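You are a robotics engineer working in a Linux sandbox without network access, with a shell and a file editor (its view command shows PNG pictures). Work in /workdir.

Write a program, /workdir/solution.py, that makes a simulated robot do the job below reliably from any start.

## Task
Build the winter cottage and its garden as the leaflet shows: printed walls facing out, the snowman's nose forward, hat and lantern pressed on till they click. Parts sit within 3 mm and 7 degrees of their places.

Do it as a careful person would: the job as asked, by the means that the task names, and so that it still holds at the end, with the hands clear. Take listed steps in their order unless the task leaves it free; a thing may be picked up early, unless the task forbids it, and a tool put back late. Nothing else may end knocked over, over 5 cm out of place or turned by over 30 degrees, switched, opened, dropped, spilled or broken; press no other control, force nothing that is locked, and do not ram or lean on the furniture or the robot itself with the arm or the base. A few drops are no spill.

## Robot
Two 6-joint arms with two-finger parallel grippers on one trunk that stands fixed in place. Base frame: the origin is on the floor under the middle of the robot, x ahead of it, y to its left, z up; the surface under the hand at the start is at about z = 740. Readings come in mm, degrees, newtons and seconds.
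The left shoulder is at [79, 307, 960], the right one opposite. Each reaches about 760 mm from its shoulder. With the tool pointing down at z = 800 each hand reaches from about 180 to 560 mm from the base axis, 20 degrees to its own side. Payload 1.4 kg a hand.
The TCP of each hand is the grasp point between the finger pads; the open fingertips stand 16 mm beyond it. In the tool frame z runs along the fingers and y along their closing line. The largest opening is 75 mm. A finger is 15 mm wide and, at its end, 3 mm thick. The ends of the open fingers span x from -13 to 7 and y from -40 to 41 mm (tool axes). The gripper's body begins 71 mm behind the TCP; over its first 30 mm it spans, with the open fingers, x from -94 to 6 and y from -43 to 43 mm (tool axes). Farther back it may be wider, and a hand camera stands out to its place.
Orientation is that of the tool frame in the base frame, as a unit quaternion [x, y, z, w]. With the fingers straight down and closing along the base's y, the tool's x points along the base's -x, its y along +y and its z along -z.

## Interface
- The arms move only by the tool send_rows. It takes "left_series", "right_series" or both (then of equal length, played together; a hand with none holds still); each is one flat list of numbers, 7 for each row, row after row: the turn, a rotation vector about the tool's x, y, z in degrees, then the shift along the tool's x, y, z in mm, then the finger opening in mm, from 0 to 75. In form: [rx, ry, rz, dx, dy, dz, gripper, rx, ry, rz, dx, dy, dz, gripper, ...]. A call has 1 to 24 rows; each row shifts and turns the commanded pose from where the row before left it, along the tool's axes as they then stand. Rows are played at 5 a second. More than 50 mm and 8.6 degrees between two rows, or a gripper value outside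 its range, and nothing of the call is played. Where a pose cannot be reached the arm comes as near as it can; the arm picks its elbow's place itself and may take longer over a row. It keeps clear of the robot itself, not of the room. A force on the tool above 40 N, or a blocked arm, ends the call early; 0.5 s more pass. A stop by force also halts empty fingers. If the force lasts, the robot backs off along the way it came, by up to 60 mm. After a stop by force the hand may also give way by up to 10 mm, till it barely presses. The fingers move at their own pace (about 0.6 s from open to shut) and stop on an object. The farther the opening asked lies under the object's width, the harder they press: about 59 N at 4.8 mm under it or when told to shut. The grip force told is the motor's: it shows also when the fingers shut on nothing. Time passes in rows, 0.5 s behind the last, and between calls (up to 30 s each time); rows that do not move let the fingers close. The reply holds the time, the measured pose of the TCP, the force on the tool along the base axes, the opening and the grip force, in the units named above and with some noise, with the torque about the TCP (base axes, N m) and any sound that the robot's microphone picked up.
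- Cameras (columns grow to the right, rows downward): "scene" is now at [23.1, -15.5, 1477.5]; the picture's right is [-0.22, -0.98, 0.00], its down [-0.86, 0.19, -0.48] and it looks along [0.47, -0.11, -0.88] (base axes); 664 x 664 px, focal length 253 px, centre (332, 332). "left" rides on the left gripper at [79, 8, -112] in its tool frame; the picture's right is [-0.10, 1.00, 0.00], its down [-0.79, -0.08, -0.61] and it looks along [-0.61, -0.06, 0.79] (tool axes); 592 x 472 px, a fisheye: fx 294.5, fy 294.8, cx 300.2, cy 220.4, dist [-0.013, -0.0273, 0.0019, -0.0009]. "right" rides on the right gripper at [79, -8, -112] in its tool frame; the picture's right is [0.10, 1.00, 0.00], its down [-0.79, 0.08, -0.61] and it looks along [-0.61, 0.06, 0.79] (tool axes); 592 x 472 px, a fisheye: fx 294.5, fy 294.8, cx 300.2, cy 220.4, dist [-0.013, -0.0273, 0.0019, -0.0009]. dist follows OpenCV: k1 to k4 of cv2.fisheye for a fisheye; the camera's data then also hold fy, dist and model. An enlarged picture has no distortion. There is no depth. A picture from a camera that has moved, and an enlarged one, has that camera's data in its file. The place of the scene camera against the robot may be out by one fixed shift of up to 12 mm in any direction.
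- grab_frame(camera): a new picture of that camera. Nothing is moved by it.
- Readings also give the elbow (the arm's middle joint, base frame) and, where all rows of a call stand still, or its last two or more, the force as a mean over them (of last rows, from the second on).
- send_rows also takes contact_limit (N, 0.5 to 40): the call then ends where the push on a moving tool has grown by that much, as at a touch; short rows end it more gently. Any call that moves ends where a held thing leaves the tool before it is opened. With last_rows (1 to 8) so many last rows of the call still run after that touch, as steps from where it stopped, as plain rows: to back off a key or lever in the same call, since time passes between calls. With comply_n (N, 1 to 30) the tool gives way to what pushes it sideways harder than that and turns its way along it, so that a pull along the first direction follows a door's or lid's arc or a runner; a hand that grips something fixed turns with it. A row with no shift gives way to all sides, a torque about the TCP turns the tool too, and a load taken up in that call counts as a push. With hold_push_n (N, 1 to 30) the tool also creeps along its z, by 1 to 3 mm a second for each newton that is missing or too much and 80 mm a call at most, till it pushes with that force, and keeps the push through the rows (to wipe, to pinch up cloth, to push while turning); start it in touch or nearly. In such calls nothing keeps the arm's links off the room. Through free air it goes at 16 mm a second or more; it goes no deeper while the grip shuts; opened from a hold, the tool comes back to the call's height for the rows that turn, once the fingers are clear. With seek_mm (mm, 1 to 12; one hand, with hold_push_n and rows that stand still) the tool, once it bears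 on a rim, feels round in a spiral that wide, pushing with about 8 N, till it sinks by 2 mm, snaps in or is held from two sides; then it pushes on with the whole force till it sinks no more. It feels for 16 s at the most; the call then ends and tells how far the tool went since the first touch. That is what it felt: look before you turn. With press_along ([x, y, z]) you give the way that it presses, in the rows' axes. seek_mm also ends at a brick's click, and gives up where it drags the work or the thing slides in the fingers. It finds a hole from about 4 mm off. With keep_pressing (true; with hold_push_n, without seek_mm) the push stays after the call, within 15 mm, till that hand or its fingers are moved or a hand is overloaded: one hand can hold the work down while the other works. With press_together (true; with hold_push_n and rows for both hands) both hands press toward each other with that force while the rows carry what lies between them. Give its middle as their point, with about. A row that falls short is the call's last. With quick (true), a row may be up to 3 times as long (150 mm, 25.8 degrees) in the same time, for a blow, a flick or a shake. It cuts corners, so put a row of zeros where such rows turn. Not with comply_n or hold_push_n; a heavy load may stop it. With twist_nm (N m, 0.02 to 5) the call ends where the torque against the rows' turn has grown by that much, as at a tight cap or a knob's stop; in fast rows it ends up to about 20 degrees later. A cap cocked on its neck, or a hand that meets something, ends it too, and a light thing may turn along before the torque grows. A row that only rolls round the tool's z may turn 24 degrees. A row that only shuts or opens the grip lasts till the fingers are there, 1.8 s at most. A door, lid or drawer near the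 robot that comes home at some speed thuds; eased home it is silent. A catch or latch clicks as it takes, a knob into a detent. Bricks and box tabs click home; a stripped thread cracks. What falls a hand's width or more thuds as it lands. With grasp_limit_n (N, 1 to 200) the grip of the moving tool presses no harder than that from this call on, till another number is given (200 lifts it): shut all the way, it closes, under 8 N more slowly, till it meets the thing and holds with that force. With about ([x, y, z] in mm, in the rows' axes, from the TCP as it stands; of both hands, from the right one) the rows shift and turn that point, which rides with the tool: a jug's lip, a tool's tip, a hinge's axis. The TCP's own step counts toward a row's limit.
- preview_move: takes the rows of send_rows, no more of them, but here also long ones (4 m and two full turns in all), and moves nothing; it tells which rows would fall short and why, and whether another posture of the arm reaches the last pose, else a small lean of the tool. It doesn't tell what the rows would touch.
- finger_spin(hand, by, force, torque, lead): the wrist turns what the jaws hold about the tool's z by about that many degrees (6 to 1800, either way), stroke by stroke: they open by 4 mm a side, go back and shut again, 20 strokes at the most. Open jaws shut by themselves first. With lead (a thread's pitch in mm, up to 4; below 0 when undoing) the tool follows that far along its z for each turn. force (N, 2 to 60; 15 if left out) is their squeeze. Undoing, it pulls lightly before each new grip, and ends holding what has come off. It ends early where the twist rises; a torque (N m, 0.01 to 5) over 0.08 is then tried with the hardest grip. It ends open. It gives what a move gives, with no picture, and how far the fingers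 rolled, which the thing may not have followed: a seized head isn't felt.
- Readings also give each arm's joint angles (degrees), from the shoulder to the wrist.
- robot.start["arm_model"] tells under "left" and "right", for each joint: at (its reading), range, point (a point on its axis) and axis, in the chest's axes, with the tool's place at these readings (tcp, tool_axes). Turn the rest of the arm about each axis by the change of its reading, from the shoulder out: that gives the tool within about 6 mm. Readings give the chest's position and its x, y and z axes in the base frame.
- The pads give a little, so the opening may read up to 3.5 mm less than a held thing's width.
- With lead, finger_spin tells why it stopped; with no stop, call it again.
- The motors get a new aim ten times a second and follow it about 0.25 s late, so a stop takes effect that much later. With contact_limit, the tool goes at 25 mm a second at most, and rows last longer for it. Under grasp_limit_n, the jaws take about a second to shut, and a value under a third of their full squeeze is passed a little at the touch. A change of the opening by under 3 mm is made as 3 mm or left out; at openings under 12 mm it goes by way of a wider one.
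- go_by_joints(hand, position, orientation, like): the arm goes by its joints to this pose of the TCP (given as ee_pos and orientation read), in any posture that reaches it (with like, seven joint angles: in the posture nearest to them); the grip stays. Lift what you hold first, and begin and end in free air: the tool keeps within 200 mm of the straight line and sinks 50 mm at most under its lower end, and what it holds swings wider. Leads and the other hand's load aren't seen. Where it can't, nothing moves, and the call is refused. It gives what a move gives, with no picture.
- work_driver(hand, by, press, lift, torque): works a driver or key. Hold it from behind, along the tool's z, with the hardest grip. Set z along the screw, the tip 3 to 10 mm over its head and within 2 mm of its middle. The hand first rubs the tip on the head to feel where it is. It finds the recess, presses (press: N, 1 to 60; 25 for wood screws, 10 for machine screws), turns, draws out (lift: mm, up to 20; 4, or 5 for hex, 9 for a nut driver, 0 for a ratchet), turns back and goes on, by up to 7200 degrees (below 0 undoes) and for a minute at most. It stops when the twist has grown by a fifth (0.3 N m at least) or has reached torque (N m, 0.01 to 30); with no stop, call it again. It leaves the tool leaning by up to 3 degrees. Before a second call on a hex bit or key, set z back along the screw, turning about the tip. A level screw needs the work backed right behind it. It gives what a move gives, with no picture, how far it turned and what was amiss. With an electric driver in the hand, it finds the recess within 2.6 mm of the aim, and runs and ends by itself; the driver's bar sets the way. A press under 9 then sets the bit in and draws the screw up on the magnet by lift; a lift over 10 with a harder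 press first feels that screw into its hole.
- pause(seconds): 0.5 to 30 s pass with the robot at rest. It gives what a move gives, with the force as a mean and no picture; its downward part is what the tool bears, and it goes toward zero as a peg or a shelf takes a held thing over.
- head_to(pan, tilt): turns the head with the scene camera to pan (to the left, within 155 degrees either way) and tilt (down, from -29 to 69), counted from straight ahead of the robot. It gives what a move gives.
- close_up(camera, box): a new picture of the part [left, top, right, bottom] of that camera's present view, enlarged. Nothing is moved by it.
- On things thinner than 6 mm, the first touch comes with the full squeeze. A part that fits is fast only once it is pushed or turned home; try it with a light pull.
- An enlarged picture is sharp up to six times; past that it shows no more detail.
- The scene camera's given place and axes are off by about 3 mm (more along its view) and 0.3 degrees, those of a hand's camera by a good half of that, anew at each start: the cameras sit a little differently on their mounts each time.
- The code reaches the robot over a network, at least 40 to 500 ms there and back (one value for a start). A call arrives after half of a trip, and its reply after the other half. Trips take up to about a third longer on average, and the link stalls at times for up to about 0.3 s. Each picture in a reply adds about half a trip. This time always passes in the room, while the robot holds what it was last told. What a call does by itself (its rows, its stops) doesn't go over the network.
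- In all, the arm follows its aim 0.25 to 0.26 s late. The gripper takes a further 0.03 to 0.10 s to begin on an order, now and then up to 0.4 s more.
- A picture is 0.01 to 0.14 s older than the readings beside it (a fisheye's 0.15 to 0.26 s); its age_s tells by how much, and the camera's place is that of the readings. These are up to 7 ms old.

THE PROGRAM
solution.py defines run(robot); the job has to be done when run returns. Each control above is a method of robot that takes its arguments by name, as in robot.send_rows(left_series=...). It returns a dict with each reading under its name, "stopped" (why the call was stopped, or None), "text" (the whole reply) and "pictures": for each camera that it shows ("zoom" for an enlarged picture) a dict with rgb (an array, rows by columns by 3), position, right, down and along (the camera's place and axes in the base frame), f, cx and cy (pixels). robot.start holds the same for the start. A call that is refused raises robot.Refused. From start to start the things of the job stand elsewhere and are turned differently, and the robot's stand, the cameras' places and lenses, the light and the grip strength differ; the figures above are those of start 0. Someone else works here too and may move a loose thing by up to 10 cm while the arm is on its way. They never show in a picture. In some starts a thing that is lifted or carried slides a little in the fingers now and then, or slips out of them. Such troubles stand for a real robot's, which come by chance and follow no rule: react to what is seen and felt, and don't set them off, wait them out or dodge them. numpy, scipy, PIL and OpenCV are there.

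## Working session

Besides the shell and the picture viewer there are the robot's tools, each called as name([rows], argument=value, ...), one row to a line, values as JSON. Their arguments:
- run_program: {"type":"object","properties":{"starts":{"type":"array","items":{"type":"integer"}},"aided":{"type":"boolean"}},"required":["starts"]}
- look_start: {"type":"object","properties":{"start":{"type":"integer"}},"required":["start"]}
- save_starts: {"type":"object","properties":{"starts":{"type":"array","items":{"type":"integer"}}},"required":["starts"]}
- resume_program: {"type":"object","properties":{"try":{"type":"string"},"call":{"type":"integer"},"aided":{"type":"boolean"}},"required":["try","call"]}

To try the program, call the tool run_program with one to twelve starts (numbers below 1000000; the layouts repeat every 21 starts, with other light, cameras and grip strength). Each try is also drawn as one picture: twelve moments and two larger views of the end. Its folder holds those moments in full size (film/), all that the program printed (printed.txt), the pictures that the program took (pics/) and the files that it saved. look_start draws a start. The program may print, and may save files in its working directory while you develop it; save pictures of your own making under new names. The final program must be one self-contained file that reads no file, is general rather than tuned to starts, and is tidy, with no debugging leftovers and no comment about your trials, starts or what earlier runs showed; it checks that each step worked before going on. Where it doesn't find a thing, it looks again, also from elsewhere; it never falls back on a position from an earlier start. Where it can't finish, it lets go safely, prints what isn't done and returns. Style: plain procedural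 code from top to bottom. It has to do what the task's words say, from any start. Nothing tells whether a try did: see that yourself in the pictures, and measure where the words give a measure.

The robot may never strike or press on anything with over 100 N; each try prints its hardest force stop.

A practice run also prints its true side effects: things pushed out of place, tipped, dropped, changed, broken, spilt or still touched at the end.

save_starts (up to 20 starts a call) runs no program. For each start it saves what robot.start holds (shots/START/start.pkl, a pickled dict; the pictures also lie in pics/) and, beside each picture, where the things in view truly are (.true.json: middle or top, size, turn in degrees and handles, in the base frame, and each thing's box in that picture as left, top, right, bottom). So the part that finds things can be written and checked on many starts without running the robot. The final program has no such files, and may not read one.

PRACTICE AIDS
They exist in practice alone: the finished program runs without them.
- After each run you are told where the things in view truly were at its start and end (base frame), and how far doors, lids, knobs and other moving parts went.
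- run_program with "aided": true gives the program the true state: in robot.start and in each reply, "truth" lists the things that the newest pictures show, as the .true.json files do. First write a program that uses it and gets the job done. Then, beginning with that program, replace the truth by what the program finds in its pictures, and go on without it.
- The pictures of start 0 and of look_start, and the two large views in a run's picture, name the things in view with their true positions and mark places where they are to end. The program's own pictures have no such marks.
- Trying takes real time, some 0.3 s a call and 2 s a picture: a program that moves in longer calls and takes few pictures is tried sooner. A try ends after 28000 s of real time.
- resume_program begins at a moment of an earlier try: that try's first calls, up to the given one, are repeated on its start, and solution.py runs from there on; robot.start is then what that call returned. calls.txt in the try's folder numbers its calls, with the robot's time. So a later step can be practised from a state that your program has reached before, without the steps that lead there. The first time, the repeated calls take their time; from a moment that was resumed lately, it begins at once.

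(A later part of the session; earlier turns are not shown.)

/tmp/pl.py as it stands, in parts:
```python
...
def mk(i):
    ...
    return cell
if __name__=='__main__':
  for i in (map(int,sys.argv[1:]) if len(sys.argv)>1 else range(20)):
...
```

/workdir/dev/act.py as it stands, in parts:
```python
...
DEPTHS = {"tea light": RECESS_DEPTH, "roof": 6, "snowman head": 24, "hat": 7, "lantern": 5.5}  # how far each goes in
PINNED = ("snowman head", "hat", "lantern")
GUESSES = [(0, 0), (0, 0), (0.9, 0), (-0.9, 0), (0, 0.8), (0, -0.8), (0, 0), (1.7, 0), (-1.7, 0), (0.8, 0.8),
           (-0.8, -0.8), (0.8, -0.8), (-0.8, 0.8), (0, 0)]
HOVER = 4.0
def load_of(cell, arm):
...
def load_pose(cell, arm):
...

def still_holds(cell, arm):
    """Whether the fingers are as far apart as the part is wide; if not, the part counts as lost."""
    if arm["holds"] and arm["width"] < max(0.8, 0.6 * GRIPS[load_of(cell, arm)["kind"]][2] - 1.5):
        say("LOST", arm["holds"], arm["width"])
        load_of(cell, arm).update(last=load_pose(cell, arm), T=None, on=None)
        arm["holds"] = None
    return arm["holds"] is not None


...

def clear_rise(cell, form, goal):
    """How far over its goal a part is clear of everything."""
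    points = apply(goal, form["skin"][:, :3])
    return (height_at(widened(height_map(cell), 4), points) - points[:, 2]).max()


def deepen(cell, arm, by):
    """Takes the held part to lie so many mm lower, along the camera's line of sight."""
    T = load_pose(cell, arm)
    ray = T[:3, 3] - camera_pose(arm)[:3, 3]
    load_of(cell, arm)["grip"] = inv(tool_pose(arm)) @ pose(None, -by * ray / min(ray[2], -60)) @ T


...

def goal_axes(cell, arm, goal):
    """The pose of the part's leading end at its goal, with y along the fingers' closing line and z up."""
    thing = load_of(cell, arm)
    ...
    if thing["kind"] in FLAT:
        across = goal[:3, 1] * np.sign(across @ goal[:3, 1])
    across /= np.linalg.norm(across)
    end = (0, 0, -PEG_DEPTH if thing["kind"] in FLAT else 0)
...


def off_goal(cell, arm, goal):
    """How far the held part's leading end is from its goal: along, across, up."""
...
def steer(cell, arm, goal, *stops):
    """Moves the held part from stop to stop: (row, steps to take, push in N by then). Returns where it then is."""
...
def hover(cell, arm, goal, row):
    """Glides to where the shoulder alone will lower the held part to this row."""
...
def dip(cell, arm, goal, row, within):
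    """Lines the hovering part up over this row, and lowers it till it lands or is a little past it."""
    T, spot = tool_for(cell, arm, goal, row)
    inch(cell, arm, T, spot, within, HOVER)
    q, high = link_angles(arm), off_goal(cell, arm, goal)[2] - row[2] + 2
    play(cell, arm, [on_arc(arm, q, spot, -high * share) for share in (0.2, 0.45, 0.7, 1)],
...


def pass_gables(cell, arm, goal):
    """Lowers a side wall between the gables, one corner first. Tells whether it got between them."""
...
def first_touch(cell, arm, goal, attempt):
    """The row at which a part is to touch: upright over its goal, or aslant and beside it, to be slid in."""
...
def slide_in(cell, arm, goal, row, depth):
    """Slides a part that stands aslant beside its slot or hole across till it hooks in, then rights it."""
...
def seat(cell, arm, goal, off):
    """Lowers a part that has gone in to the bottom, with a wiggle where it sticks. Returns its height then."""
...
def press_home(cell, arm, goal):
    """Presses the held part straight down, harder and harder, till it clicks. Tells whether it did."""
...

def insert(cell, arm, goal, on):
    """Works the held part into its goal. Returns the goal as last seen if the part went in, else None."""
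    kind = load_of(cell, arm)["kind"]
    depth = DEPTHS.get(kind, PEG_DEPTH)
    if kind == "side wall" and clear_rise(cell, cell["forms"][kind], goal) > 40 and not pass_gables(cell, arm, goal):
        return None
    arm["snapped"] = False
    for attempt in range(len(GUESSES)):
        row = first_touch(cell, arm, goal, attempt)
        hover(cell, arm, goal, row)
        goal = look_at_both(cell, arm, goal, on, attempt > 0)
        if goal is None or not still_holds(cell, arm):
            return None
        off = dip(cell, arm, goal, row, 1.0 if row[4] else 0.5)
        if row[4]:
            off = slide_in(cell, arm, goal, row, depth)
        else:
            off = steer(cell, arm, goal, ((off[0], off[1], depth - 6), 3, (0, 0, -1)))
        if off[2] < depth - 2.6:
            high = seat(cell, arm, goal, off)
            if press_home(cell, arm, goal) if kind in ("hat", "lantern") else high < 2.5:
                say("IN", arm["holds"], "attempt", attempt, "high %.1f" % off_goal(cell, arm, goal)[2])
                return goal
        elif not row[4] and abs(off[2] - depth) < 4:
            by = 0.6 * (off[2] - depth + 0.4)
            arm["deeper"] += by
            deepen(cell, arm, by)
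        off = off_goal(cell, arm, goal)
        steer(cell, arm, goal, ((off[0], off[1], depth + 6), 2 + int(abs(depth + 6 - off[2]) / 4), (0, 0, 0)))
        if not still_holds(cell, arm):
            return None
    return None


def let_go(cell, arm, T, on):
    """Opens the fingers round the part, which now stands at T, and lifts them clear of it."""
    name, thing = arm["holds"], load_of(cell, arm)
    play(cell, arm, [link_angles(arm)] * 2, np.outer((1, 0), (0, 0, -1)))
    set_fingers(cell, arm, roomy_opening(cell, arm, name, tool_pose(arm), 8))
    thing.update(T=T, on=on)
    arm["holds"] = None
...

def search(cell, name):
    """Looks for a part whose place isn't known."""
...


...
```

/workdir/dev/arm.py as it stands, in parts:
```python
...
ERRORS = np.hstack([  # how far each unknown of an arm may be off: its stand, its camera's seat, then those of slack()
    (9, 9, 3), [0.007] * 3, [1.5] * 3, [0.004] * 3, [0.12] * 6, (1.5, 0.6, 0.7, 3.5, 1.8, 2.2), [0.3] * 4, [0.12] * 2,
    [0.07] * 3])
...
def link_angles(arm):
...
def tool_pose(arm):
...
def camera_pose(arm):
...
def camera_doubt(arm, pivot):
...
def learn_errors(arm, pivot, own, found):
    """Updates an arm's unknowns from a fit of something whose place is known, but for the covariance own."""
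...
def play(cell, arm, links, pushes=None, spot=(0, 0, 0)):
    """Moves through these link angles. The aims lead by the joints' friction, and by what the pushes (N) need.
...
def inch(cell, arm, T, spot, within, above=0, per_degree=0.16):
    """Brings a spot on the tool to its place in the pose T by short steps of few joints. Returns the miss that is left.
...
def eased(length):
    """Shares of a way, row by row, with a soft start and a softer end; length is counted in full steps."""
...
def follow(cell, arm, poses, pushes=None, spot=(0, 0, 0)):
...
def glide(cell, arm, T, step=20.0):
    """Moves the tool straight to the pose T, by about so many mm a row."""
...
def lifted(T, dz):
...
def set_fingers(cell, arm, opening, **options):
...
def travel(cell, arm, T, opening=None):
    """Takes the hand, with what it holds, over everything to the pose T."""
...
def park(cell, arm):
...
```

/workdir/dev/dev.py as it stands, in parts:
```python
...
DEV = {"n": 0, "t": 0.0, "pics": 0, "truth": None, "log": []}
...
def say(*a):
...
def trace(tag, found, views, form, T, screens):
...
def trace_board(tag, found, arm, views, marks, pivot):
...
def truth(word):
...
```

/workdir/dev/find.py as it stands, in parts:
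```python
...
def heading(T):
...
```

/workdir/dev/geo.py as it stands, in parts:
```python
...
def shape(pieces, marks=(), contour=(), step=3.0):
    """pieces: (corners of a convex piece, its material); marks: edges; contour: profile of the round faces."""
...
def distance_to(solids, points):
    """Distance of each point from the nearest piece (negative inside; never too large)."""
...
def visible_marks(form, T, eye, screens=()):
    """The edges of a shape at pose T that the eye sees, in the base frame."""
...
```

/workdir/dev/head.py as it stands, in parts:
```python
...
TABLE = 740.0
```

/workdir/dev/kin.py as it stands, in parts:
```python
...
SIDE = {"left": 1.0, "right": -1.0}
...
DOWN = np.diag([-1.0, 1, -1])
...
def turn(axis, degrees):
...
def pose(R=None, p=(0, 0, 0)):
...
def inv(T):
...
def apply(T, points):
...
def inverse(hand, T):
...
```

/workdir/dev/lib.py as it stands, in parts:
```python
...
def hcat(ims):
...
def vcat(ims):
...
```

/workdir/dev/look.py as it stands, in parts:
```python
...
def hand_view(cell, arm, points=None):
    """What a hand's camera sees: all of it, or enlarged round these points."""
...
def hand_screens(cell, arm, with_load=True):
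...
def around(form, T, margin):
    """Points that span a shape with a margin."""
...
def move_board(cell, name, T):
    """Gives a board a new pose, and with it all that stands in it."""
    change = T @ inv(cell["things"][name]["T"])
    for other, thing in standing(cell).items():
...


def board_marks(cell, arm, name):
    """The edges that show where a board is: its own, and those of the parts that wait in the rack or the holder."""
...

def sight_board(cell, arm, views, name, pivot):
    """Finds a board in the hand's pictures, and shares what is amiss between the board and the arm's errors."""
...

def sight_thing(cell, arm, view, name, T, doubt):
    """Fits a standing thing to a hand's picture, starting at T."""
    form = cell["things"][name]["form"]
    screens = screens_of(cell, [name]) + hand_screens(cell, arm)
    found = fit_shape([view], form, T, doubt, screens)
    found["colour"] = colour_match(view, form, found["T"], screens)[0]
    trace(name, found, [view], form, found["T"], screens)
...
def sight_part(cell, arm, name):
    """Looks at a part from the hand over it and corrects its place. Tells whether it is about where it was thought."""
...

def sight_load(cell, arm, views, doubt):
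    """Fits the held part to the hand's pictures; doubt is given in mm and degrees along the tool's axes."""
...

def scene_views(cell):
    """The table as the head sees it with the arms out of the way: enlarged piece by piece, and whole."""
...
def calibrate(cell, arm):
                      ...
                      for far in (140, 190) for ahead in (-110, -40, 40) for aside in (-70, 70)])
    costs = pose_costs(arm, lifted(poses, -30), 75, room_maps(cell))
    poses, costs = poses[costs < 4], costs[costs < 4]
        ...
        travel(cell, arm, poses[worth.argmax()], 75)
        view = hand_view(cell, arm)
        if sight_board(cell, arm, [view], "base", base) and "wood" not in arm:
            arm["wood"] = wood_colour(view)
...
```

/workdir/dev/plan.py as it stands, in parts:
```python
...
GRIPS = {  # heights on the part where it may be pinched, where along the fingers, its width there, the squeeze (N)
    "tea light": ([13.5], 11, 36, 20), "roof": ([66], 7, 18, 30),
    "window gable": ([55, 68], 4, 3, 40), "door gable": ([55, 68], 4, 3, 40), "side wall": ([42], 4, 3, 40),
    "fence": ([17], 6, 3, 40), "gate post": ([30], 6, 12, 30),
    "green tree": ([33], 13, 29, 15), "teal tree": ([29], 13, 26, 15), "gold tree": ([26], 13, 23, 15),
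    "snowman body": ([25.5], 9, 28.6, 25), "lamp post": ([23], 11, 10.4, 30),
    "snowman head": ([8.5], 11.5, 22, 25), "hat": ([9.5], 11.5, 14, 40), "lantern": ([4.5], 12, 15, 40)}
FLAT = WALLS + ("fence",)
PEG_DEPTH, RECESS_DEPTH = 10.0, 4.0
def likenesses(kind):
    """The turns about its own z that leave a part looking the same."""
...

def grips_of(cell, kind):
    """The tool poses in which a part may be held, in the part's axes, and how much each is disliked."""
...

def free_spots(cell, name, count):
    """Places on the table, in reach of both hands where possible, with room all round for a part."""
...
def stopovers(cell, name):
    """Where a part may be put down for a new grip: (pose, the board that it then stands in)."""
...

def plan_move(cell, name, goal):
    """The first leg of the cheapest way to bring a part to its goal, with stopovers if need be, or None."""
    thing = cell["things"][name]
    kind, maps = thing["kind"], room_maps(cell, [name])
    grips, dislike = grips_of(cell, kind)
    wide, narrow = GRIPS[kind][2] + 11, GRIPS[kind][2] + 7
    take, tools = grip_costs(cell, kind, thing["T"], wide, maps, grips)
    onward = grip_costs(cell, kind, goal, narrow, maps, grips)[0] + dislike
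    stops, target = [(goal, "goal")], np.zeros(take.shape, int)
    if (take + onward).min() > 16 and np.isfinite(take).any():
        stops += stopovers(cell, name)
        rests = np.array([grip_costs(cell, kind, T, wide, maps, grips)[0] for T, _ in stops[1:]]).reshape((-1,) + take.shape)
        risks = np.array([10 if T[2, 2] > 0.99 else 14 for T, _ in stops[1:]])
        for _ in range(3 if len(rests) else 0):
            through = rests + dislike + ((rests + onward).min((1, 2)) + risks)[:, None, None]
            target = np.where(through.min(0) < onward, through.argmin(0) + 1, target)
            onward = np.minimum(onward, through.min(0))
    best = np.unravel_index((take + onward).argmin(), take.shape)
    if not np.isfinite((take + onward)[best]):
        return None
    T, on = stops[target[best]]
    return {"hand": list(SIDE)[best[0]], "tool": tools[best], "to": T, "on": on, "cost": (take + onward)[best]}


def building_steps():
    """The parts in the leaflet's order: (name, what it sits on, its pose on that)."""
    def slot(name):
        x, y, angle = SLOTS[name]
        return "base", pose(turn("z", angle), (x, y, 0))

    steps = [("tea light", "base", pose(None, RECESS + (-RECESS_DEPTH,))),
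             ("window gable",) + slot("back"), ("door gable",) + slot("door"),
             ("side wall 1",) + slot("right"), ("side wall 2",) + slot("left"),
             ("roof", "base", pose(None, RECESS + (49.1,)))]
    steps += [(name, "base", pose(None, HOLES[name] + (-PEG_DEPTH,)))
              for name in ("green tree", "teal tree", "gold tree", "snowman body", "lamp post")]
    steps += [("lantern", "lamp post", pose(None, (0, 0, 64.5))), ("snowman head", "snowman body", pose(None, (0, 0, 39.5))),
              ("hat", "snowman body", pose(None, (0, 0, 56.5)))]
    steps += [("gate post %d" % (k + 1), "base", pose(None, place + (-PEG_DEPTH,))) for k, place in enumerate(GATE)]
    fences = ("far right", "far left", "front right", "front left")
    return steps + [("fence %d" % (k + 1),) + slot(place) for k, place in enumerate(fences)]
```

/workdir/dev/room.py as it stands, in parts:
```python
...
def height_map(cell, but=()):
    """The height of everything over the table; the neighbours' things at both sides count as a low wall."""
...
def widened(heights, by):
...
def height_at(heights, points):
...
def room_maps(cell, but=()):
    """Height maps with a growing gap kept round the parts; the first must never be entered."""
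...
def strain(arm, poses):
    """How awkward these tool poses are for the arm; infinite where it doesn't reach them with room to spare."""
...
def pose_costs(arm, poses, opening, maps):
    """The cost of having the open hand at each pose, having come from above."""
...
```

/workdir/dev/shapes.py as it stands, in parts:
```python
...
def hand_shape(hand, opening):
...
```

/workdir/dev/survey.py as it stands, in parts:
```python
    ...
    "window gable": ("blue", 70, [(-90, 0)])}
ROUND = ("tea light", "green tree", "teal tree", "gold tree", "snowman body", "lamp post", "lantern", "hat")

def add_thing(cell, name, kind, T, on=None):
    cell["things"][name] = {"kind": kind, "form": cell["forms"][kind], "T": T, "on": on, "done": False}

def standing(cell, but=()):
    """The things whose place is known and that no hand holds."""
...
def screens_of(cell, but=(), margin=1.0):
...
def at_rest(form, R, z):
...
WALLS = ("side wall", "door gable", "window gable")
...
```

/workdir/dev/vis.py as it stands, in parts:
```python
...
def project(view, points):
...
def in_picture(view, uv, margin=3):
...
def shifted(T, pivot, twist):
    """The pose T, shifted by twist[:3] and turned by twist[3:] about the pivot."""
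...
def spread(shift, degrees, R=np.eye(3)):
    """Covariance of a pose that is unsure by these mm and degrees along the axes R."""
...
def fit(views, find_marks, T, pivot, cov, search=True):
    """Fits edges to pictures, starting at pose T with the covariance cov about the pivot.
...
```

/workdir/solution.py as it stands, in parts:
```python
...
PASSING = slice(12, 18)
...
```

View /workdir/pics/a.png

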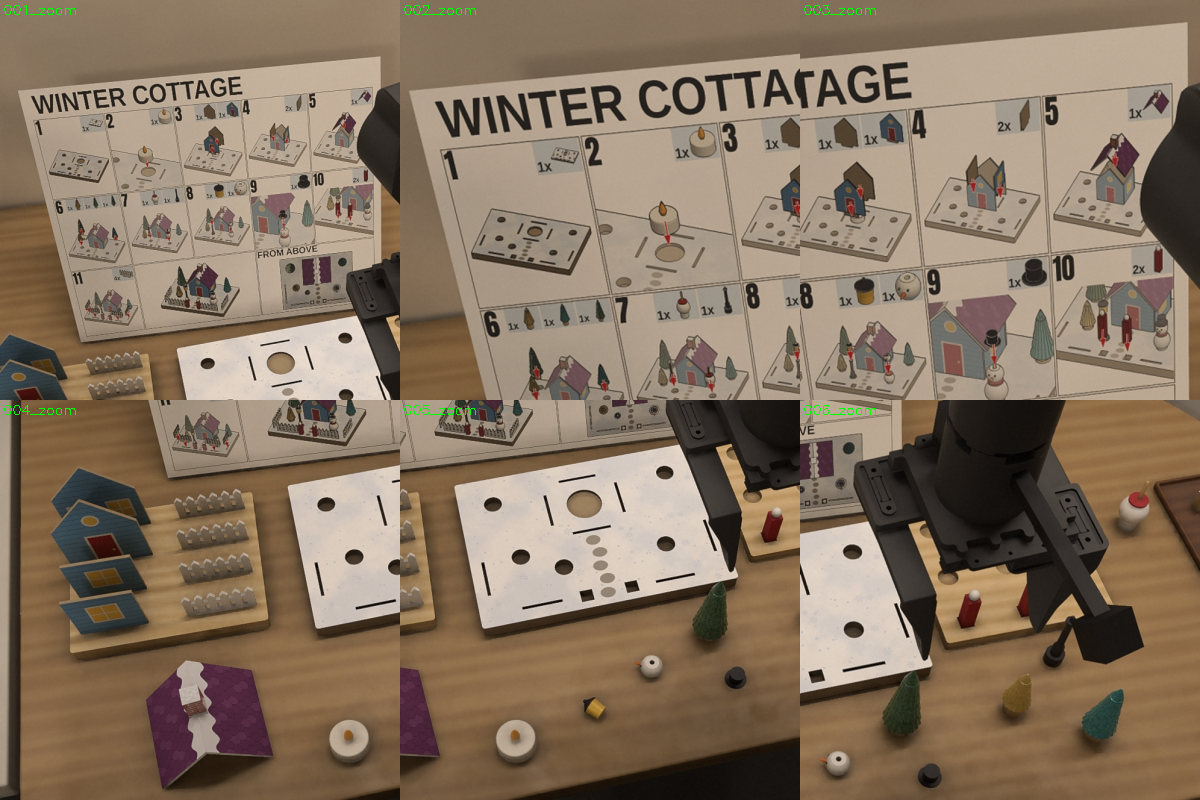

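```bash
cd /workdir/dev; cat > /tmp/ed.py <<'E'
class Ed:
    def __init__(e,f): e.f='/workdir/dev/'+f; e.s=open(e.f).read()
    def rep(e,a,b):
        assert e.s.count(a)==1,(a,e.s.count(a)); e.s=e.s.replace(a,b); e.save()
    def between(e,a,b,new):
        i=e.s.index(a); j=e.s.index(b,i+1) if b else len(e.s); e.s=e.s[:i]+new+e.s[j:]; e.save()
    def save(e): open(e.f,'w').write(e.s)
E
cp /tmp/ed.py /workdir/dev/ed.py; python3 - <<'E'
from ed import Ed
e=Ed('plan.py')
e.rep('''FLAT = WALLS''','''EDGE_GRIPS = {"fence": ([15], 9, 68, 40)}
FLAT = WALLS''')
e.between('def grips_of(','def free_spots(','''def hold_of(kind, grip):
    """Where along the fingers a part lies in this grip, its width there, and the squeeze."""
    return (EDGE_GRIPS if kind in EDGE_GRIPS and abs(grip[1, 1]) < 0.5 else GRIPS)[kind][1:]


def grips_of(cell, kind):
    """The tool poses in which a part may be held, in the part's axes, and how much each is disliked."""
    if kind not in cell["grips"]:
        spins = range(0, 360 // len(likenesses(kind)), 90 if kind == "roof" or kind in EDGE_GRIPS else 180)
        if kind == "snowman head":
            spins = (70, 80, 90, 100, 110, 250, 270, 290)
        poses, costs = [], []
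        for spin in spins:
            by_edges = kind in EDGE_GRIPS and spin % 180 != 0
            heights, pad, width, _ = (EDGE_GRIPS if by_edges else GRIPS)[kind]
            solids = hand_shape("right", width + 3)["solids"]
            for lean in range(-75, 76, 5) if kind in FLAT else range(-130, 131, 10 if kind == "snowman head" else 5):
                for height in heights:
                    R = turn("z", spin) @ turn("y", -lean) @ DOWN
                    G = pose(R, (0, 0, height) - pad * R[:, 2])
                    if (distance_to(solids, apply(inv(G), cell["forms"][kind]["skin"][:, :3])) > 0).all():
                        nose = 6 * (R[1, 0] > 0) + 5 * R[0, 0] ** 2 if kind == "snowman head" else 0
                        poses.append(G)
                        costs.append(min((lean / 22) ** 2, 4 + abs(lean) / 22) + 0.3 * heights.index(height) + nose + 6 * by_edges)
        cell["grips"][kind] = np.array(poses), np.array(costs)
    return cell["grips"][kind]


def grip_costs(cell, kind, T, gap, maps, failed=()):
    """For each hand and grip, the least cost of holding a part that stands at T, and the tool's pose for it.

    gap: by how much the fingers are to open beyond the part; failed: (hand, tool pose) that didn't work there.
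    """
    grips = grips_of(cell, kind)[0]
    poses = T @ likenesses(kind) @ grips[:, None]
    widths = np.array([hold_of(kind, grip)[1] for grip in grips])
    costs = np.zeros((2,) + poses.shape[:2])
    for k, hand in enumerate(SIDE):
        for width in set(widths):
            some = poses[widths == width]
            costs[k, widths == width] = pose_costs(cell["arms"][hand], some.reshape(-1, 4, 4), min(width + gap, 75),
                                                   maps).reshape(some.shape[:2])
        for other, tool in failed:
            if other == hand:
                costs[k] += 1 + 5 * np.exp(((poses[..., :3, :3] * tool[:3, :3]).sum((2, 3)) - 3) / 0.3)
    return costs.min(2), poses[np.arange(len(grips)), costs.argmin(2)]


''')
e.between('def plan_move(','def building_steps(','''def plan_move(cell, name, goal):
    """The first leg of the cheapest way to bring a part to its goal, with stopovers if need be, or None."""
    thing = cell["things"][name]
    kind, maps = thing["kind"], room_maps(cell, [name])
    dislike = grips_of(cell, kind)[1]
    take, tools = grip_costs(cell, kind, thing["T"], 11, maps, thing["failed takes"])
    onward = grip_costs(cell, kind, goal, 7, maps, thing["failed puts"])[0] + dislike
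    stops, target = [(goal, "goal")], np.zeros(take.shape, int)
    if (take + onward).min() > 16 and np.isfinite(take).any():
        stops += stopovers(cell, name)
        rests = np.array([grip_costs(cell, kind, T, 11, maps)[0] for T, _ in stops[1:]]).reshape((-1,) + take.shape)
        risks = np.array([10 if T[2, 2] > 0.99 else 14 for T, _ in stops[1:]])
        for _ in range(3 if len(rests) else 0):
            through = rests + dislike + ((rests + onward).min((1, 2)) + risks)[:, None, None]
            target = np.where(through.min(0) < onward, through.argmin(0) + 1, target)
            onward = np.minimum(onward, through.min(0))
    best = np.unravel_index((take + onward).argmin(), take.shape)
    if not np.isfinite((take + onward)[best]):
        return None
    T, on = stops[target[best]]
    return {"hand": list(SIDE)[best[0]], "tool": tools[best], "to": T, "on": on, "cost": (take + onward)[best]}


def plan_drag(cell, board, name, place):
    """How to draw a board nearer by a flat part in it, if a place on it is barely in reach for a part; else None."""
    things = cell["things"]
    kind, now, home = things[name]["kind"], things[board]["T"], things[board].setdefault("home", things[board]["T"])
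    members = [other for other, thing in standing(cell).items() if thing["on"] == board]

    def cost_at(T):
        move_board(cell, board, T)
        costs = grip_costs(cell, kind, pose(None, (8, 0, 0)) @ T @ place, 11, room_maps(cell, [name]))[0]
        move_board(cell, board, now)
        return (costs + grips_of(cell, kind)[1]).min()

    best, least = None, cost_at(now) - 10
    if least < 0:
        return None
    others = widened(height_map(cell, members + [board]), 3)
    boards = widened(height_map(cell, [other for other in things if other == board or other not in BOARDS]), 3)
    for back in (15, 28, 40):
        for angle in (0,) if board == "base" else (0, -10, 10, -20, 20):
            T = pose(None, (-back, 0, 0)) @ home @ pose(turn("z", angle))
            outline = apply(T, things[board]["form"]["skin"][:, :3])
            if (height_at(boards, outline) == TABLE).all():
                cost = cost_at(T) - 8 + 0.02 * back + 0.04 * abs(angle) + 5 * (height_at(others, outline) > TABLE).any()
                best, least = (T, cost) if cost < least else (best, least)
    drags = []
    for handle in [other for other in members if things[other]["kind"] in WALLS and best is not None]:
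        costs, tools = grip_costs(cell, things[handle]["kind"], things[handle]["T"], 11, room_maps(cell, [handle]))
        costs = costs + grips_of(cell, things[handle]["kind"])[1]
        costs += [strain(arm, best @ inv(now) @ tools[k]) for k, arm in enumerate(cell["arms"].values())]
        k = np.unravel_index(costs.argmin(), costs.shape)
        drags.append({"hand": list(SIDE)[k[0]], "tool": tools[k], "to": best, "handle": handle, "cost": costs[k]})
    return min([drag for drag in drags if np.isfinite(drag["cost"])], key=lambda drag: drag["cost"], default=None)


''')
e.rep('''             ("window gable",) + slot("back"), ("door gable",) + slot("door"),''','''             ("door gable",) + slot("door"), ("window gable",) + slot("back"),''')
e=Ed('survey.py')
e.rep('''"on": on, "done": False}''','''"on": on, "done": False,
                            "failed takes": [], "failed puts": []}''')
e=Ed('look.py')
e.between('def sight_board(','def sight_thing(','''def sight_board(cell, arm, views, name, pivot, tries=3):
    """Finds a board in the hand's pictures, and shares what is amiss between the board and the arm's errors.

    The later tries allow for more: that the arm is known less well, and that the board has been shifted.
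    """
    board, marks, known = cell["things"][name], board_marks(cell, arm, name), arm["doubt"]
    loose = np.diag((0.12 * ERRORS + 0.25 * (ERRORS == 0.12)) ** 2)
    plans = [(0, 0.25, 0.05), (1, 0.25, 0.05)] if name == "base" else [(0, 1.2, 0.4), (0, 6, 2)]
    for loosened, shift, angle in (plans + [(1, 12, 3)])[:tries]:
        arm["doubt"], own = known + loosened * loose, spread((shift, shift, 0.15), (0.05, 0.05, angle))
        before = camera_doubt(arm, pivot) + own
        found = fit(views, marks, board["T"], pivot, 2 * before)
        trace_board(name, found, arm, views, marks, pivot)
        if found["share"] > 0.55 and found["count"] > 30 and found["surprise"] < 3.2:
            break
    else:
        arm["doubt"] = known
        return False
    for last in (False, True):
        if last:
            found = fit(views, marks, board["T"], pivot, before, False)
        doubt = arm["doubt"]
        learn_errors(arm, pivot, own, found)
        arm["doubt"] = arm["doubt"] if last else doubt
        move_board(cell, name, shifted(board["T"], pivot, own @ np.linalg.solve(before, found["twist"])))
        for view in views:
            view["T"] = camera_pose(arm)
    return True


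def sight_boards(cell, arm, view, pivot):
    """Takes the camera's bearings from the board that a picture shows best."""
    counts = {name: in_picture(view, project(view, board_marks(cell, arm, name)(view, cell["things"][name]["T"])[:, :3])).sum()
              for name in BOARDS if name in cell["things"]}
    name = max(counts, key=lambda name: counts[name] * (3 if name == "base" else 1))
    if counts[name] > 70:
        sight_board(cell, arm, [view], name, pivot, 1)


''')
e.rep('''    """Gives a board a new pose, and with it all that stands in it."""
    change''','''    """Gives a board a new place on the table, and with it all that stands in it."""
    T = pose(turn("z", heading(T)), (T[0, 3], T[1, 3], TABLE + BOARDS[name]))
    change''')
e.rep('''    else:
        screens = screens_of(cell, [name]) + hand_screens(cell, arm)
        score, T''','''    else:
        sight_boards(cell, arm, wide, thing["T"][:3, 3])
        screens = screens_of(cell, [name]) + hand_screens(cell, arm)
        score, T''')
e.between('def sight_load(','def scene_views(','''def sight_load(cell, arm, view):
    """Fits the held part to a picture: where it was gripped, or else where it may have slid to. Tells whether it shows."""
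    thing, T = cell["things"][arm["holds"]], tool_pose(arm)
    screens = screens_of(cell) + hand_screens(cell, arm, False)
    pinch = apply(T, (0, 0, hold_of(thing["kind"], thing["grip"])[0]))
    askew = 1.5 if thing["kind"] in BALLS else 0.7
    fits = []
    for shift, angle in (((1, 0.6, 1), (askew, 1.5, askew)), ((4, 0.8, 4), (2 * askew, 8, 2 * askew))):
        found = fit([view], lambda _, now: visible_marks(thing["form"], now, view["T"][:3, 3], screens),
                    T @ thing["gripped"], pinch, spread(shift, angle, T[:3, :3]))
        trace("held " + arm["holds"], found, [view], thing["form"], found["T"], screens)
        fits.append(found)
        if fits[0]["share"] > max(0.55, 0.85 * thing["showed"]) and found["surprise"] < 3:
            break
    slid = fits[-1]["share"] > fits[0]["share"] + 0.08
    found = fits[slid]
    if found["share"] < 0.35:
        return False
    thing.update(grip=inv(T) @ found["T"], showed=found["share"])
    if slid:
        thing.update(gripped=thing["grip"], trim=np.zeros(3), touches=0)
    return True


''')
e.between('''    costs = pose_costs(arm, lifted(poses, -30), 75''','''        view = hand_view(cell, arm)
        if sight_board''','''    maps, joints = room_maps(cell), inverse(arm["hand"], poses) / (15, 15, 20, 20, 20, 45)
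    for k in range(5):
        costs = pose_costs(arm, lifted(poses, -30), 75, maps) + strain(arm, lifted(poses, 10))
        worth = -costs if k == 0 else np.linalg.norm(joints[:, None] - used, axis=2).min(1) - 0.25 * costs
        used = np.vstack([used, joints[worth.argmax()]])
        travel(cell, arm, poses[worth.argmax()], 75)
''')
e=Ed('survey.py')
e.rep('''ROUND = (''','''BALLS = ("snowman head", "snowman body")
ROUND = (''')
E
grep -n "0.12" arm.py
```

```text
10:    (9, 9, 3), [0.007] * 3, [1.5] * 3, [0.004] * 3, [0.12] * 6, (1.5, 0.6, 0.7, 3.5, 1.8, 2.2), [0.3] * 4, [0.12] * 2,
```

```bash
cd /workdir/dev; python3 - <<'E'
from ed import Ed
e=Ed('look.py')
e.rep('''    loose = np.diag((0.12 * ERRORS + 0.25 * (ERRORS == 0.12)) ** 2)
''','''    loose = np.diag((0.12 * ERRORS) ** 2)
    loose[PASSING, PASSING] = 0.28 ** 2 * np.eye(6)
''')
e.rep('''    thing.update(grip=inv(T) @ found["T"], showed=found["share"])
    if slid:
        thing.update(gripped=thing["grip"], trim=np.zeros(3), touches=0)
''','''    if slid:
        thing.update(gripped=inv(T) @ found["T"], trim=np.zeros(3), touches=0)
    thing.update(grip=pose(None, thing["trim"]) @ inv(T) @ found["T"], showed=found["share"])
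''')
e=Ed('act.py')
e.between('def still_holds(','def clear_rise(','''def load_width(cell, arm):
    return hold_of(load_of(cell, arm)["kind"], load_of(cell, arm)["grip"])[1]


def still_holds(cell, arm):
    """Whether the fingers are as far apart as the part is wide; if not, the part counts as lost."""
    if arm["holds"] and arm["width"] < max(0.8, 0.6 * load_width(cell, arm) - 1.5):
        say("LOST", arm["holds"], arm["width"])
        load_of(cell, arm).update(last=load_pose(cell, arm), T=None, on=None)
        arm["holds"] = None
    return arm["holds"] is not None


def roomy_opening(cell, arm, name, tool, width, least):
    """How far the fingers can be opened round a part of this width, with the tool at this pose."""
    maps, openings = room_maps(cell, [name]), np.minimum(width + np.arange(least, 18, 3), 75)
    costs = [pose_costs(arm, tool[None], opening, maps)[0] - 0.1 * opening for opening in openings]
    return float(openings[np.argmin(costs)])


def over_part(thing, tool, gap, least):
    """The tool's pose, lifted till the fingertips clear a part by the gap."""
    top = apply(thing["T"], thing["form"]["corners"])[:, 2].max()
    return lifted(tool, max(top + gap - apply(tool, (0, 0, 16))[2], least))


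def lined_up(kind, grip, planned):
    """A part's pose in the hand once the pads have lined it up; planned is the tool's pose in the part's axes."""
    pinch = np.array([0, 0, hold_of(kind, planned)[0]])
    if kind not in BALLS:
        closing = grip[1, :3] * (1, 1, 0) if kind in ROUND else planned[:3, 1]
        grip = shifted(grip, pinch, np.hstack([0, 0, 0, np.cross(grip[:3, :3] @ closing, (0, 1, 0))]))
    return pose(None, (0, -apply(grip @ planned, pinch)[1], 0)) @ grip


def grasp(cell, name, arm, tool):
    """Looks at a part from above and grips it. Tells whether the hand then holds it."""
    thing = cell["things"][name]
    planned = inv(thing["T"]) @ tool
    pad, width, squeeze = hold_of(thing["kind"], planned)
    opening = roomy_opening(cell, arm, name, tool, width, 11)
    for other in cell["arms"].values():
        if other is not arm:
            park(cell, other)
    travel(cell, arm, over_part(thing, tool, 10, 35), opening)
    if not sight_part(cell, arm, name):
        thing.update(last=thing["T"], T=None)
        return False
    tool = thing["T"] @ planned
    if not np.isfinite(pose_costs(arm, tool[None], opening - 4, room_maps(cell, [name]))[0]):
        return False
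    start = tool_pose(arm)
    high = start[2, 3] - tool[2, 3]
    over = lifted(tool, high - 6)
    follow(cell, arm, np.vstack([between(start, over, eased(0)), between(over, tool, eased(high / 14))]))
    if inch(cell, arm, tool, (0, 0, pad), 1.3, per_degree=0.5) < 3:
        got = set_fingers(cell, arm, 0, grasp_limit_n=squeeze)
        say("gripped", name, got, DEV["last"][arm["hand"] + "_grip_force"])
        if max(0.8, width - 6) < got < width + 3.5:
            grip = lined_up(thing["kind"], inv(tool_pose(arm)) @ thing["T"], planned)
            thing.update(grip=grip, gripped=grip, trim=np.zeros(3), touches=0, showed=0, on=arm["hand"])
            arm["holds"] = name
            return True
        set_fingers(cell, arm, opening)
    say("MISSED", name)
    glide(cell, arm, lifted(tool_pose(arm), high), 10)
    return False


def take(cell, name, arm, tool):
    """Grips a part and lifts it. Tells whether the hand then holds it."""
    if grasp(cell, name, arm, tool):
        glide(cell, arm, lifted(tool_pose(arm), 18), 6)
        return still_holds(cell, arm)
    cell["things"][name]["failed takes"].append((arm["hand"], tool))
    return False


def nearest_likeness(cell, arm, goal):
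    """The goal, turned to where the hand can best set its load down, and the cost of that."""
    thing = load_of(cell, arm)
    goals = goal @ likenesses(thing["kind"])
    costs = pose_costs(arm, goals @ inv(thing["grip"]), min(load_width(cell, arm) + 7, 75), room_maps(cell))
    costs = np.minimum(costs, 50 + strain(arm, goals @ inv(thing["grip"])))
    return goals[costs.argmin()], costs.min()


''')
e.between('def deepen(','def goal_axes(','''def learn_touch(cell, arm, high):
    """The held part has landed so many mm too early: it lies lower in the hand, mostly along the line of sight."""
    thing, ray = load_of(cell, arm), load_pose(cell, arm)[:3, 3] - camera_pose(arm)[:3, 3]
    way = 1.7 * ray * ray[2] / (ray @ ray) + (0, 0, 0.16)
    thing["touches"] += 1
    step = -high * tool_pose(arm)[:3, :3].T @ way / (thing["touches"] * way[2] + 0.36)
    thing.update(trim=thing["trim"] + step, grip=pose(None, step) @ thing["grip"])
    say("touch %.1f trim" % high, thing["trim"].round(1))


def look_at_both(cell, arm, goal, on, closely=True):
    """Finds the goal against the camera and, closely, the held part in the hand. Returns the goal, or None."""
    thing = load_of(cell, arm)
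    views = [hand_view(cell, arm)]
    if closely:
        views.append(hand_view(cell, arm, np.vstack([around(thing["form"], T, 4) for T in (goal, load_pose(cell, arm))])))
    if on is None:
        sight_boards(cell, arm, views[0], goal[:3, 3])
    else:
        place = inv(cell["things"][on]["T"]) @ goal
        if not sight_board(cell, arm, views, on if on in BOARDS else "base", goal[:3, 3]):
            return None
        if closely and on not in BOARDS:
            found = sight_thing(cell, arm, views[1], on, cell["things"][on]["T"], spread((0.4, 0.4, 0.1), (0.1, 0.1, 0.01)))
            cell["things"][on]["T"] = found["T"]
        goal = cell["things"][on]["T"] @ place
    if closely:
        sight_load(cell, arm, dict(views[1], T=camera_pose(arm)))
    return goal


''')
e.rep('''        across = goal[:3, 1] * np.sign(across @ goal[:3, 1])
''','''        across = goal[:3, 1] * np.copysign(1, across @ goal[:3, 1] + 0.3)
''')
e.rep('''    inch(cell, arm, T, spot, within, HOVER)
''','''    inch(cell, arm, T, spot, within, HOVER, 0.35 if load_of(cell, arm)["kind"] in FLAT else 0.16)
''')
e.between('def insert(','def search(','''def insert(cell, arm, goal, on):
    """Works the held part into its goal. Returns the goal as last seen if the part went in, else None."""
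    kind = load_of(cell, arm)["kind"]
    depth = DEPTHS.get(kind, PEG_DEPTH)
    if kind == "side wall" and clear_rise(cell, cell["forms"][kind], goal) > 40 and not pass_gables(cell, arm, goal):
        return None
    arm["snapped"] = False
    for attempt in range(len(GUESSES)):
        row = first_touch(cell, arm, goal, attempt)
        hover(cell, arm, goal, row)
        goal = look_at_both(cell, arm, goal, on, attempt > 0 or kind in PINNED)
        if goal is None or not still_holds(cell, arm):
            return None
        off = dip(cell, arm, goal, row, 1.0 if row[4] else 0.5)
        if row[4]:
            learn_touch(cell, arm, np.clip(off[2] - row[2], -2.5, 4))
            if abs(off[2] - row[2]) > 1.5 and attempt == 0:
                hover(cell, arm, goal, row)
                dip(cell, arm, goal, row, 1.0)
            off = slide_in(cell, arm, goal, row, depth)
        else:
            off = steer(cell, arm, goal, ((off[0], off[1], depth - 6), 3, (0, 0, -1)))
        if off[2] < depth - 2.6:
            high = seat(cell, arm, goal, off)
            if press_home(cell, arm, goal) if kind in ("hat", "lantern") else high < min(3, 0.45 * depth):
                say("IN", arm["holds"], "attempt", attempt, "high %.1f" % off_goal(cell, arm, goal)[2])
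                return goal
        elif not row[4] and abs(off[2] - depth) < 4:
            learn_touch(cell, arm, off[2] - depth + 0.4)
        off = off_goal(cell, arm, goal)
        steer(cell, arm, goal, ((off[0], off[1], depth + 6), 2 + int(abs(depth + 6 - off[2]) / 4), (0, 0, 0)))
        if not still_holds(cell, arm):
            return None
    return None


def let_go(cell, arm, T, on):
    """Opens the fingers round the part, which now stands at T, and lifts them clear of it."""
    name, thing = arm["holds"], load_of(cell, arm)
    play(cell, arm, [link_angles(arm)] * 2, np.outer((1, 0), (0, 0, -1)))
    set_fingers(cell, arm, roomy_opening(cell, arm, name, tool_pose(arm), load_width(cell, arm), 8))
    thing.update(T=T, on=on, **{"failed takes": []})
    arm["holds"] = None
    glide(cell, arm, over_part(thing, tool_pose(arm), 8, 25), 12)


def put(cell, arm, goal, on):
    """Carries the held part to its goal on a board, a pin or the table, and leaves it there. Tells whether it sits."""
    name, thing = arm["holds"], load_of(cell, arm)
    turned = nearest_likeness(cell, arm, goal)[0]
    likeness_back = inv(turned) @ goal
    travel(cell, arm, lifted(turned, clear_rise(cell, thing["form"], turned) + 11) @ inv(thing["grip"]))
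    seen = look_at_both(cell, arm, turned, on) if still_holds(cell, arm) else None
    if seen is not None and on is None:
        hover(cell, arm, seen, (0, 0, 1))
        steer(cell, arm, seen, ((0, 0, -2), 4, (0, 0, -0.5)))
    elif seen is not None:
        seen = insert(cell, arm, seen, on)
    if seen is None:
        say("GAVE UP", name)
        thing["failed puts"] += [(arm["hand"], turned @ inv(thing["grip"]))] * (arm["holds"] is not None)
        return False
    goal = seen @ likeness_back
    let_go(cell, arm, goal, on if on in BOARDS or on is None else "base")
    found = sight_thing(cell, arm, hand_view(cell, arm, around(thing["form"], goal, 10)), name, goal,
                        spread((0.6, 0.6, 3), (1.5, 1.5, 4 if name == "snowman head" else 0.5)))
    say("truth", truth(name.split()[0]))
    return True


def set_aside(cell, arm):
    """Puts the held part down wherever the hand can."""
    name = arm["holds"]
    stops = stopovers(cell, name)
    costs = [nearest_likeness(cell, arm, T)[1] + 4 * (T[2, 2] < 0.99) for T, _ in stops]
    for k in np.argsort(costs)[:3]:
        if arm["holds"] and costs[k] < 50:
            put(cell, arm, *stops[k])
    for spot in free_spots(cell, name, 1) if arm["holds"] else ():
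        T = at_rest(load_of(cell, arm)["form"], load_pose(cell, arm)[:3, :3], TABLE + 1)
        T[:2, 3] = spot[:2]
        travel(cell, arm, T @ inv(load_of(cell, arm)["grip"]))
        let_go(cell, arm, T, None)
        cell["things"][name].update(last=T, T=None)


def draw_near(cell, board, name, place):
    """Draws a board nearer by a wall that stands in it, if a place on it is barely in reach for a part."""
    drag = plan_drag(cell, board, name, place)
    if drag is None:
        return
    say("DRAG", board, drag["handle"], drag["hand"], (drag["to"] - cell["things"][board]["T"])[:2, 3], heading(drag["to"]))
    arm = cell["arms"][drag["hand"]]
    if grasp(cell, drag["handle"], arm, drag["tool"]):
        start, T = tool_pose(arm), cell["things"][board]["T"]
        slot = inv(T) @ load_of(cell, arm)["T"]
        poses = between(start, drag["to"] @ inv(T) @ start, eased(10))
        way = (poses[-1] - start)[:3, 3]
        pull = (5 if board == "base" else 2) * way / np.linalg.norm(way)
        follow(cell, arm, poses, np.outer(np.minimum(np.arange(len(poses)) / 4, 1), pull))
        move_board(cell, board, tool_pose(arm) @ inv(start) @ T)
        let_go(cell, arm, cell["things"][board]["T"] @ slot, board)
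        if not sight_board(cell, arm, [hand_view(cell, arm)], board, cell["things"][board]["T"][:3, 3]):
            search(cell, board)
        say("dragged", cell["things"][board]["T"][:2, 3], heading(cell["things"][board]["T"]))


def install(cell, name, on, place):
    """Brings a part to its place, by way of stopovers where need be. Tells whether it sits there."""
    things = cell["things"]
    thing = things[name]
    for _ in range(10):
        if thing["T"] is None and not search(cell, name):
            return False
        if thing["kind"] in WALLS:
            draw_near(cell, on, name, place)
            if thing["on"] == "rack" and thing["T"] is not None:
                draw_near(cell, "rack", name, inv(things["rack"]["T"]) @ thing["T"])
        move = None if thing["T"] is None else plan_move(cell, name, things[on]["T"] @ place)
        if move is None:
            say("NO PLAN", name)
            return False
        say("plan", name, move["hand"], move["on"], round(move["cost"], 1), inverse(move["hand"], move["tool"]).round())
        arm, final = cell["arms"][move["hand"]], move["on"] == "goal"
        if take(cell, name, arm, move["tool"]):
            if put(cell, arm, *((things[on]["T"] @ place, on) if final else (move["to"], move["on"]))) and final:
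                return True
            if arm["holds"]:
                set_aside(cell, arm)
    return False


''')
e.rep('''    thing = cell["things"][name]
    view, _ = scene_views(cell)
''','''    thing = cell["things"][name]
    if name in BOARDS:
        return False
    view, _ = scene_views(cell)
''')
E
cat > /tmp/pl2.py <<'E'
import sys; sys.path.insert(0,'/tmp')
from pl import *
dx=float(sys.argv[1])
for i in (map(int,sys.argv[2:]) if len(sys.argv)>2 else range(20)):
    cell=mk(i);s='%d:'%i;t=time.time()
    for a in cell['arms'].values(): a['errors'][0]=dx
    for name,on,P in building_steps():
        th=cell['things'][name]
        s+=' '+''.join(w[:2] for w in name.split())+'='
        if th['kind'] in WALLS:
            for b,pl in (('base',P),('rack',inv(cell['things']['rack']['T'])@th['T'])):
                d=plan_drag(cell,b,name,pl)
                if d: s+='[%s %s %.0f %.0f]'%(b,d['handle'],(d['to']-cell['things'][b]['T'])[0,3],heading(d['to'])-heading(cell['things'][b]['T'])); move_board(cell,b,d['to'])
        goal=cell['things'][on]['T']@P
        if th['T'] is None: s+='?'
        for leg in range(4 if th['T'] is not None else 0):
            m=plan_move(cell,name,goal)
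            if m is None:
                maps=room_maps(cell,[name])
                s+='NONE(%d,%d)'%tuple(np.isfinite(grip_costs(cell,th['kind'],T,9,maps)[0]).sum() for T in (th['T'],goal));break
            G=inv(th['T'])@m['tool']
            s+='%s%s%.0f/%.0f'%(m['hand'][0].upper(),'e'*(th['kind']=='fence' and abs(G[1,1])<.5),np.degrees(np.arccos(-G[2,2])),m['cost'])
            th['T']=m['to']
            if m['on']=='goal': break
            s+='>'
        th['T']=goal; th['on']='base'
    print(' '.join(w for w in s.split(' ') if not __import__('re').fullmatch(r'\w+=[LR]\d+/[0-5]',w)),'%.0fs'%(time.time()-t),flush=True)
E
python3 /tmp/pl2.py 0
```

```text
Traceback (most recent call last):
  File "/tmp/pl2.py", line 22, in <module>
    s+='%s%s%.0f/%.0f'%(m['hand'][0].upper(),'e'*(th['kind']=='fence' and abs(G[1,1])<.5),np.degrees(np.arccos(-G[2,2])),m['cost'])
                                             ~~~^^~~~~~~~~~~~~~~~~~~~~~~~~~~~~~~~~~~~~~~~
TypeError: can't multiply sequence by non-int of type 'numpy.bool'
```

```bash
cd /workdir/dev; sed -i "s/'e'\*(th/'e'*bool(th/" /tmp/pl2.py; cp /tmp/pl.py /tmp/pl2.py /tmp/cells.pkl /workdir/dev/ 2>/dev/null; (python3 /tmp/pl2.py 0 0 1 2 3 4 5 6 7 8 9 > /tmp/o1.txt & python3 /tmp/pl2.py 0 10 11 12 13 14 15 16 17 18 19 > /tmp/o2.txt; wait); cat /tmp/o1.txt /tmp/o2.txt
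```

```text
0: doga=L55/12 wiga=[base door gable -40 0][rack side wall 1 -28 20]L20/16>R30/4 siwa1=L15/14>R20/3 siwa2=L15/15>R20/3 la=L55/9 snhe=R10/17>R20/3 fe1=R30/6 8s
1: doga=L45/9 wiga=[rack side wall 1 -40 20]L20/19>R35/7 siwa1=L20/15>R20/3 siwa2=L20/15>R20/4 la=R75/11 ha=R30/8 fe1=R30/6 fe3=L40/6 4s
2: wiga=L35/10 siwa1=L25/9 la=R60/10 3s
3: wiga=L30/7 siwa1=L20/6 lapo=? la=R55/10 3s
4: la=L80/30>L50/8 snhe=L20/8 7s
5: wiga=L35/11 siwa1=L5/14>R20/3 la=R60/11 3s
6: doga=L10/17>L15/1 wiga=[rack side wall 1 -40 -10]L30/4 siwa1=L20/6 siwa2=L5/18>L20/4 snbo=R55/8 la=NONE(0,48) snhe=R10/27>L30/17 ha=L30/7 gapo2=R35/6 fe1=NONE(36,0) fe3=L30/8 7s
7: la=R75/14 snhe=R10/11 3s
8: wiga=L5/14>R20/2 siwa1=L5/15>R20/3 siwa2=L20/6 la=R70/16 3s
9: wiga=L15/19>R40/6 siwa1=L10/15>R20/4 siwa2=L25/11 ro=R45/6 la=R50/8 fe1=R35/9 3s
10: la=R60/11 ha=NONE(0,48) 5s
11: doga=L40/7 wiga=[rack side wall 1 -15 -0]L20/22>R40/9 siwa1=L15/15>R20/3 siwa2=L15/15>R20/4 la=L45/8 snhe=R0/8 fe3=L40/6 4s
12: doga=L40/7 wiga=L25/17>R20/3 siwa1=L15/15>R20/3 siwa2=L15/15>R20/3 snbo=R50/6 la=R55/10 snhe=R20/19>R10/3 fe3=L40/6 5s
13: wiga=L10/17>R30/4 siwa1=L5/15>R20/4 siwa2=L20/7 snbo=R50/6 la=R55/11 3s
14: doga=[rack side wall 1 -15 10]L50/9 wiga=[base door gable -40 0]L45/22>R25/4 siwa1=L15/15>R20/3 siwa2=L15/15>R20/3 la=NONE(0,56) snhe=NONE(0,45) fe1=Re35/10 fe4=Le35/22>L25/3 5s
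15: wiga=L10/18>R40/5 siwa1=L5/15>R20/3 siwa2=L20/9 la=R45/7 snhe=L30/6 fe1=L45/7 3s
16: wiga=L25/6 la=R110/35>R50/8 snhe=R20/12 6s
17: doga=L35/8 wiga=[rack side wall 1 -40 20]L15/17>R40/5 siwa1=Lnan/17>R20/3 siwa2=L10/17>R20/6 la=R60/9 fe1=L45/7 4s
18: wiga=L45/12 siwa1=L5/14>R20/3 siwa2=L20/6 la=L60/12 3s
19: la=R55/9 snhe=? 3s/tmp/pl2.py:22: RuntimeWarning: invalid value encountered in arccos
  s+='%s%s%.0f/%.0f'%(m['hand'][0].upper(),'e'*bool(th['kind']=='fence' and abs(G[1,1])<.5),np.degrees(np.arccos(-G[2,2])),m['cost'])
```

```bash
cd /workdir/dev; cat > /tmp/a9.py <<'E'
import sys; sys.path.insert(0,'/tmp')
from pl import *
for i in range(20):
    cell=mk(i);s='%d:'%i
    for n in ('lantern','snowman head','hat'):
        T=cell['things'][n]['T']
        if T is None: continue
        s+=' %s %s'%(n[-4:],T[:2,3].round().astype(int))
        if n=='lantern': s+=' axis %.0f'%np.degrees(np.arctan2(T[1,2],T[0,2]))
        if n=='snowman head': s+=' nose %.0f'%np.degrees(np.arctan2(-T[1,1],-T[0,1]))
        if n!='lantern' and T[2,2]<.99: s+=' TILT%.1f'%T[2,2]
    print(s)
E
python3 /tmp/a9.py| sed 's/  */ /g'
```

```text
0: tern [331 -92] axis 44 head [ 368 -149] nose 65 hat [ 341 -226]
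1: tern [ 353 -255] axis 8 head [ 369 -104] nose -120 hat [ 637 -194]
2: tern [247 -56] axis -55 head [ 280 -141] nose 88 hat [ 198 -248]
3: tern [ 323 -267] axis -178 head [243 1] nose 176 hat [ 227 -355]
4: tern [217 -36] axis -18 head [ 225 -174] nose -3 hat [241 25]
5: tern [ 311 -259] axis 176 head [302 35] nose -113 hat [ 376 -232]
6: tern [439 435] axis -87 head [ 413 -157] nose 148 hat [421 -27]
7: tern [225 -35] axis -15 head [ 218 -223] nose -14 hat [ 229 -174]
8: tern [ 325 -238] axis -61 head [ 242 -254] nose -99 hat [ 352 -438]
9: tern [ 294 -298] axis -77 head [319 -45] nose 109 hat [ 300 -128]
10: tern [ 296 -249] axis 165 head [288 113] nose 53 hat [ 336 -131]
11: tern [253 -85] axis 48 head [ 362 -363] nose -62 hat [ 335 -476]
12: tern [333 -53] axis -67 head [ 611 -203] nose 67 hat [ 271 -429]
13: tern [328 -26] axis -97 head [ 358 -356] nose 68 hat [ 372 -226]
14: tern [649 -19] axis 100 head [ 357 -137] nose -26 TILT-1.0 hat [ 356 -319]
15: tern [ 326 -114] axis -67 head [265 46] nose 47 hat [ 294 -297]
16: tern [573 -51] axis 85 head [ 342 -314] nose -33 hat [273 -16]
17: tern [ 357 -261] axis 46 head [307 -85] nose 158 hat [ 306 -130]
18: tern [231 -84] axis 144 head [ 236 -391] nose -169 hat [281 4]
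19: tern [224 -73] axis 20 hat [236 -18]
```

```bash
cd /workdir/dev; cat > /tmp/map.py <<'E'
import sys; sys.path.insert(0,'/tmp')
from pl import *
def mapimg(cell,tag=''):
    h=height_map(cell)[140:800,150:1350]
    im=cv2.applyColorMap((np.sqrt(h/235.)*255).astype(np.uint8),cv2.COLORMAP_TURBO)[::-1,::-1].copy()
    for n,t in standing(cell).items():
        if t['on'] in('rack',) : continue
        x,y=t['T'][:2,3]; cv2.putText(im,n[:9],(int(600-y)+8,int(800-x)),0,0.5,(255,255,255))
    cv2.putText(im,tag,(5,25),0,0.9,(255,255,255),2)
    return cv2.resize(im,None,fx=.6,fy=.6,interpolation=cv2.INTER_AREA)
if __name__=='__main__':
    ims=[mapimg(mk(int(i)),i) for i in sys.argv[1:]]
    cv2.imwrite('/workdir/pics/a.png',vcat([hcat(ims[k:k+2]) for k in range(0,len(ims),2)]))
E
cp /tmp/map.py map.py; python3 /tmp/map.py 6 14 4 16
```

```text
(no output)
```

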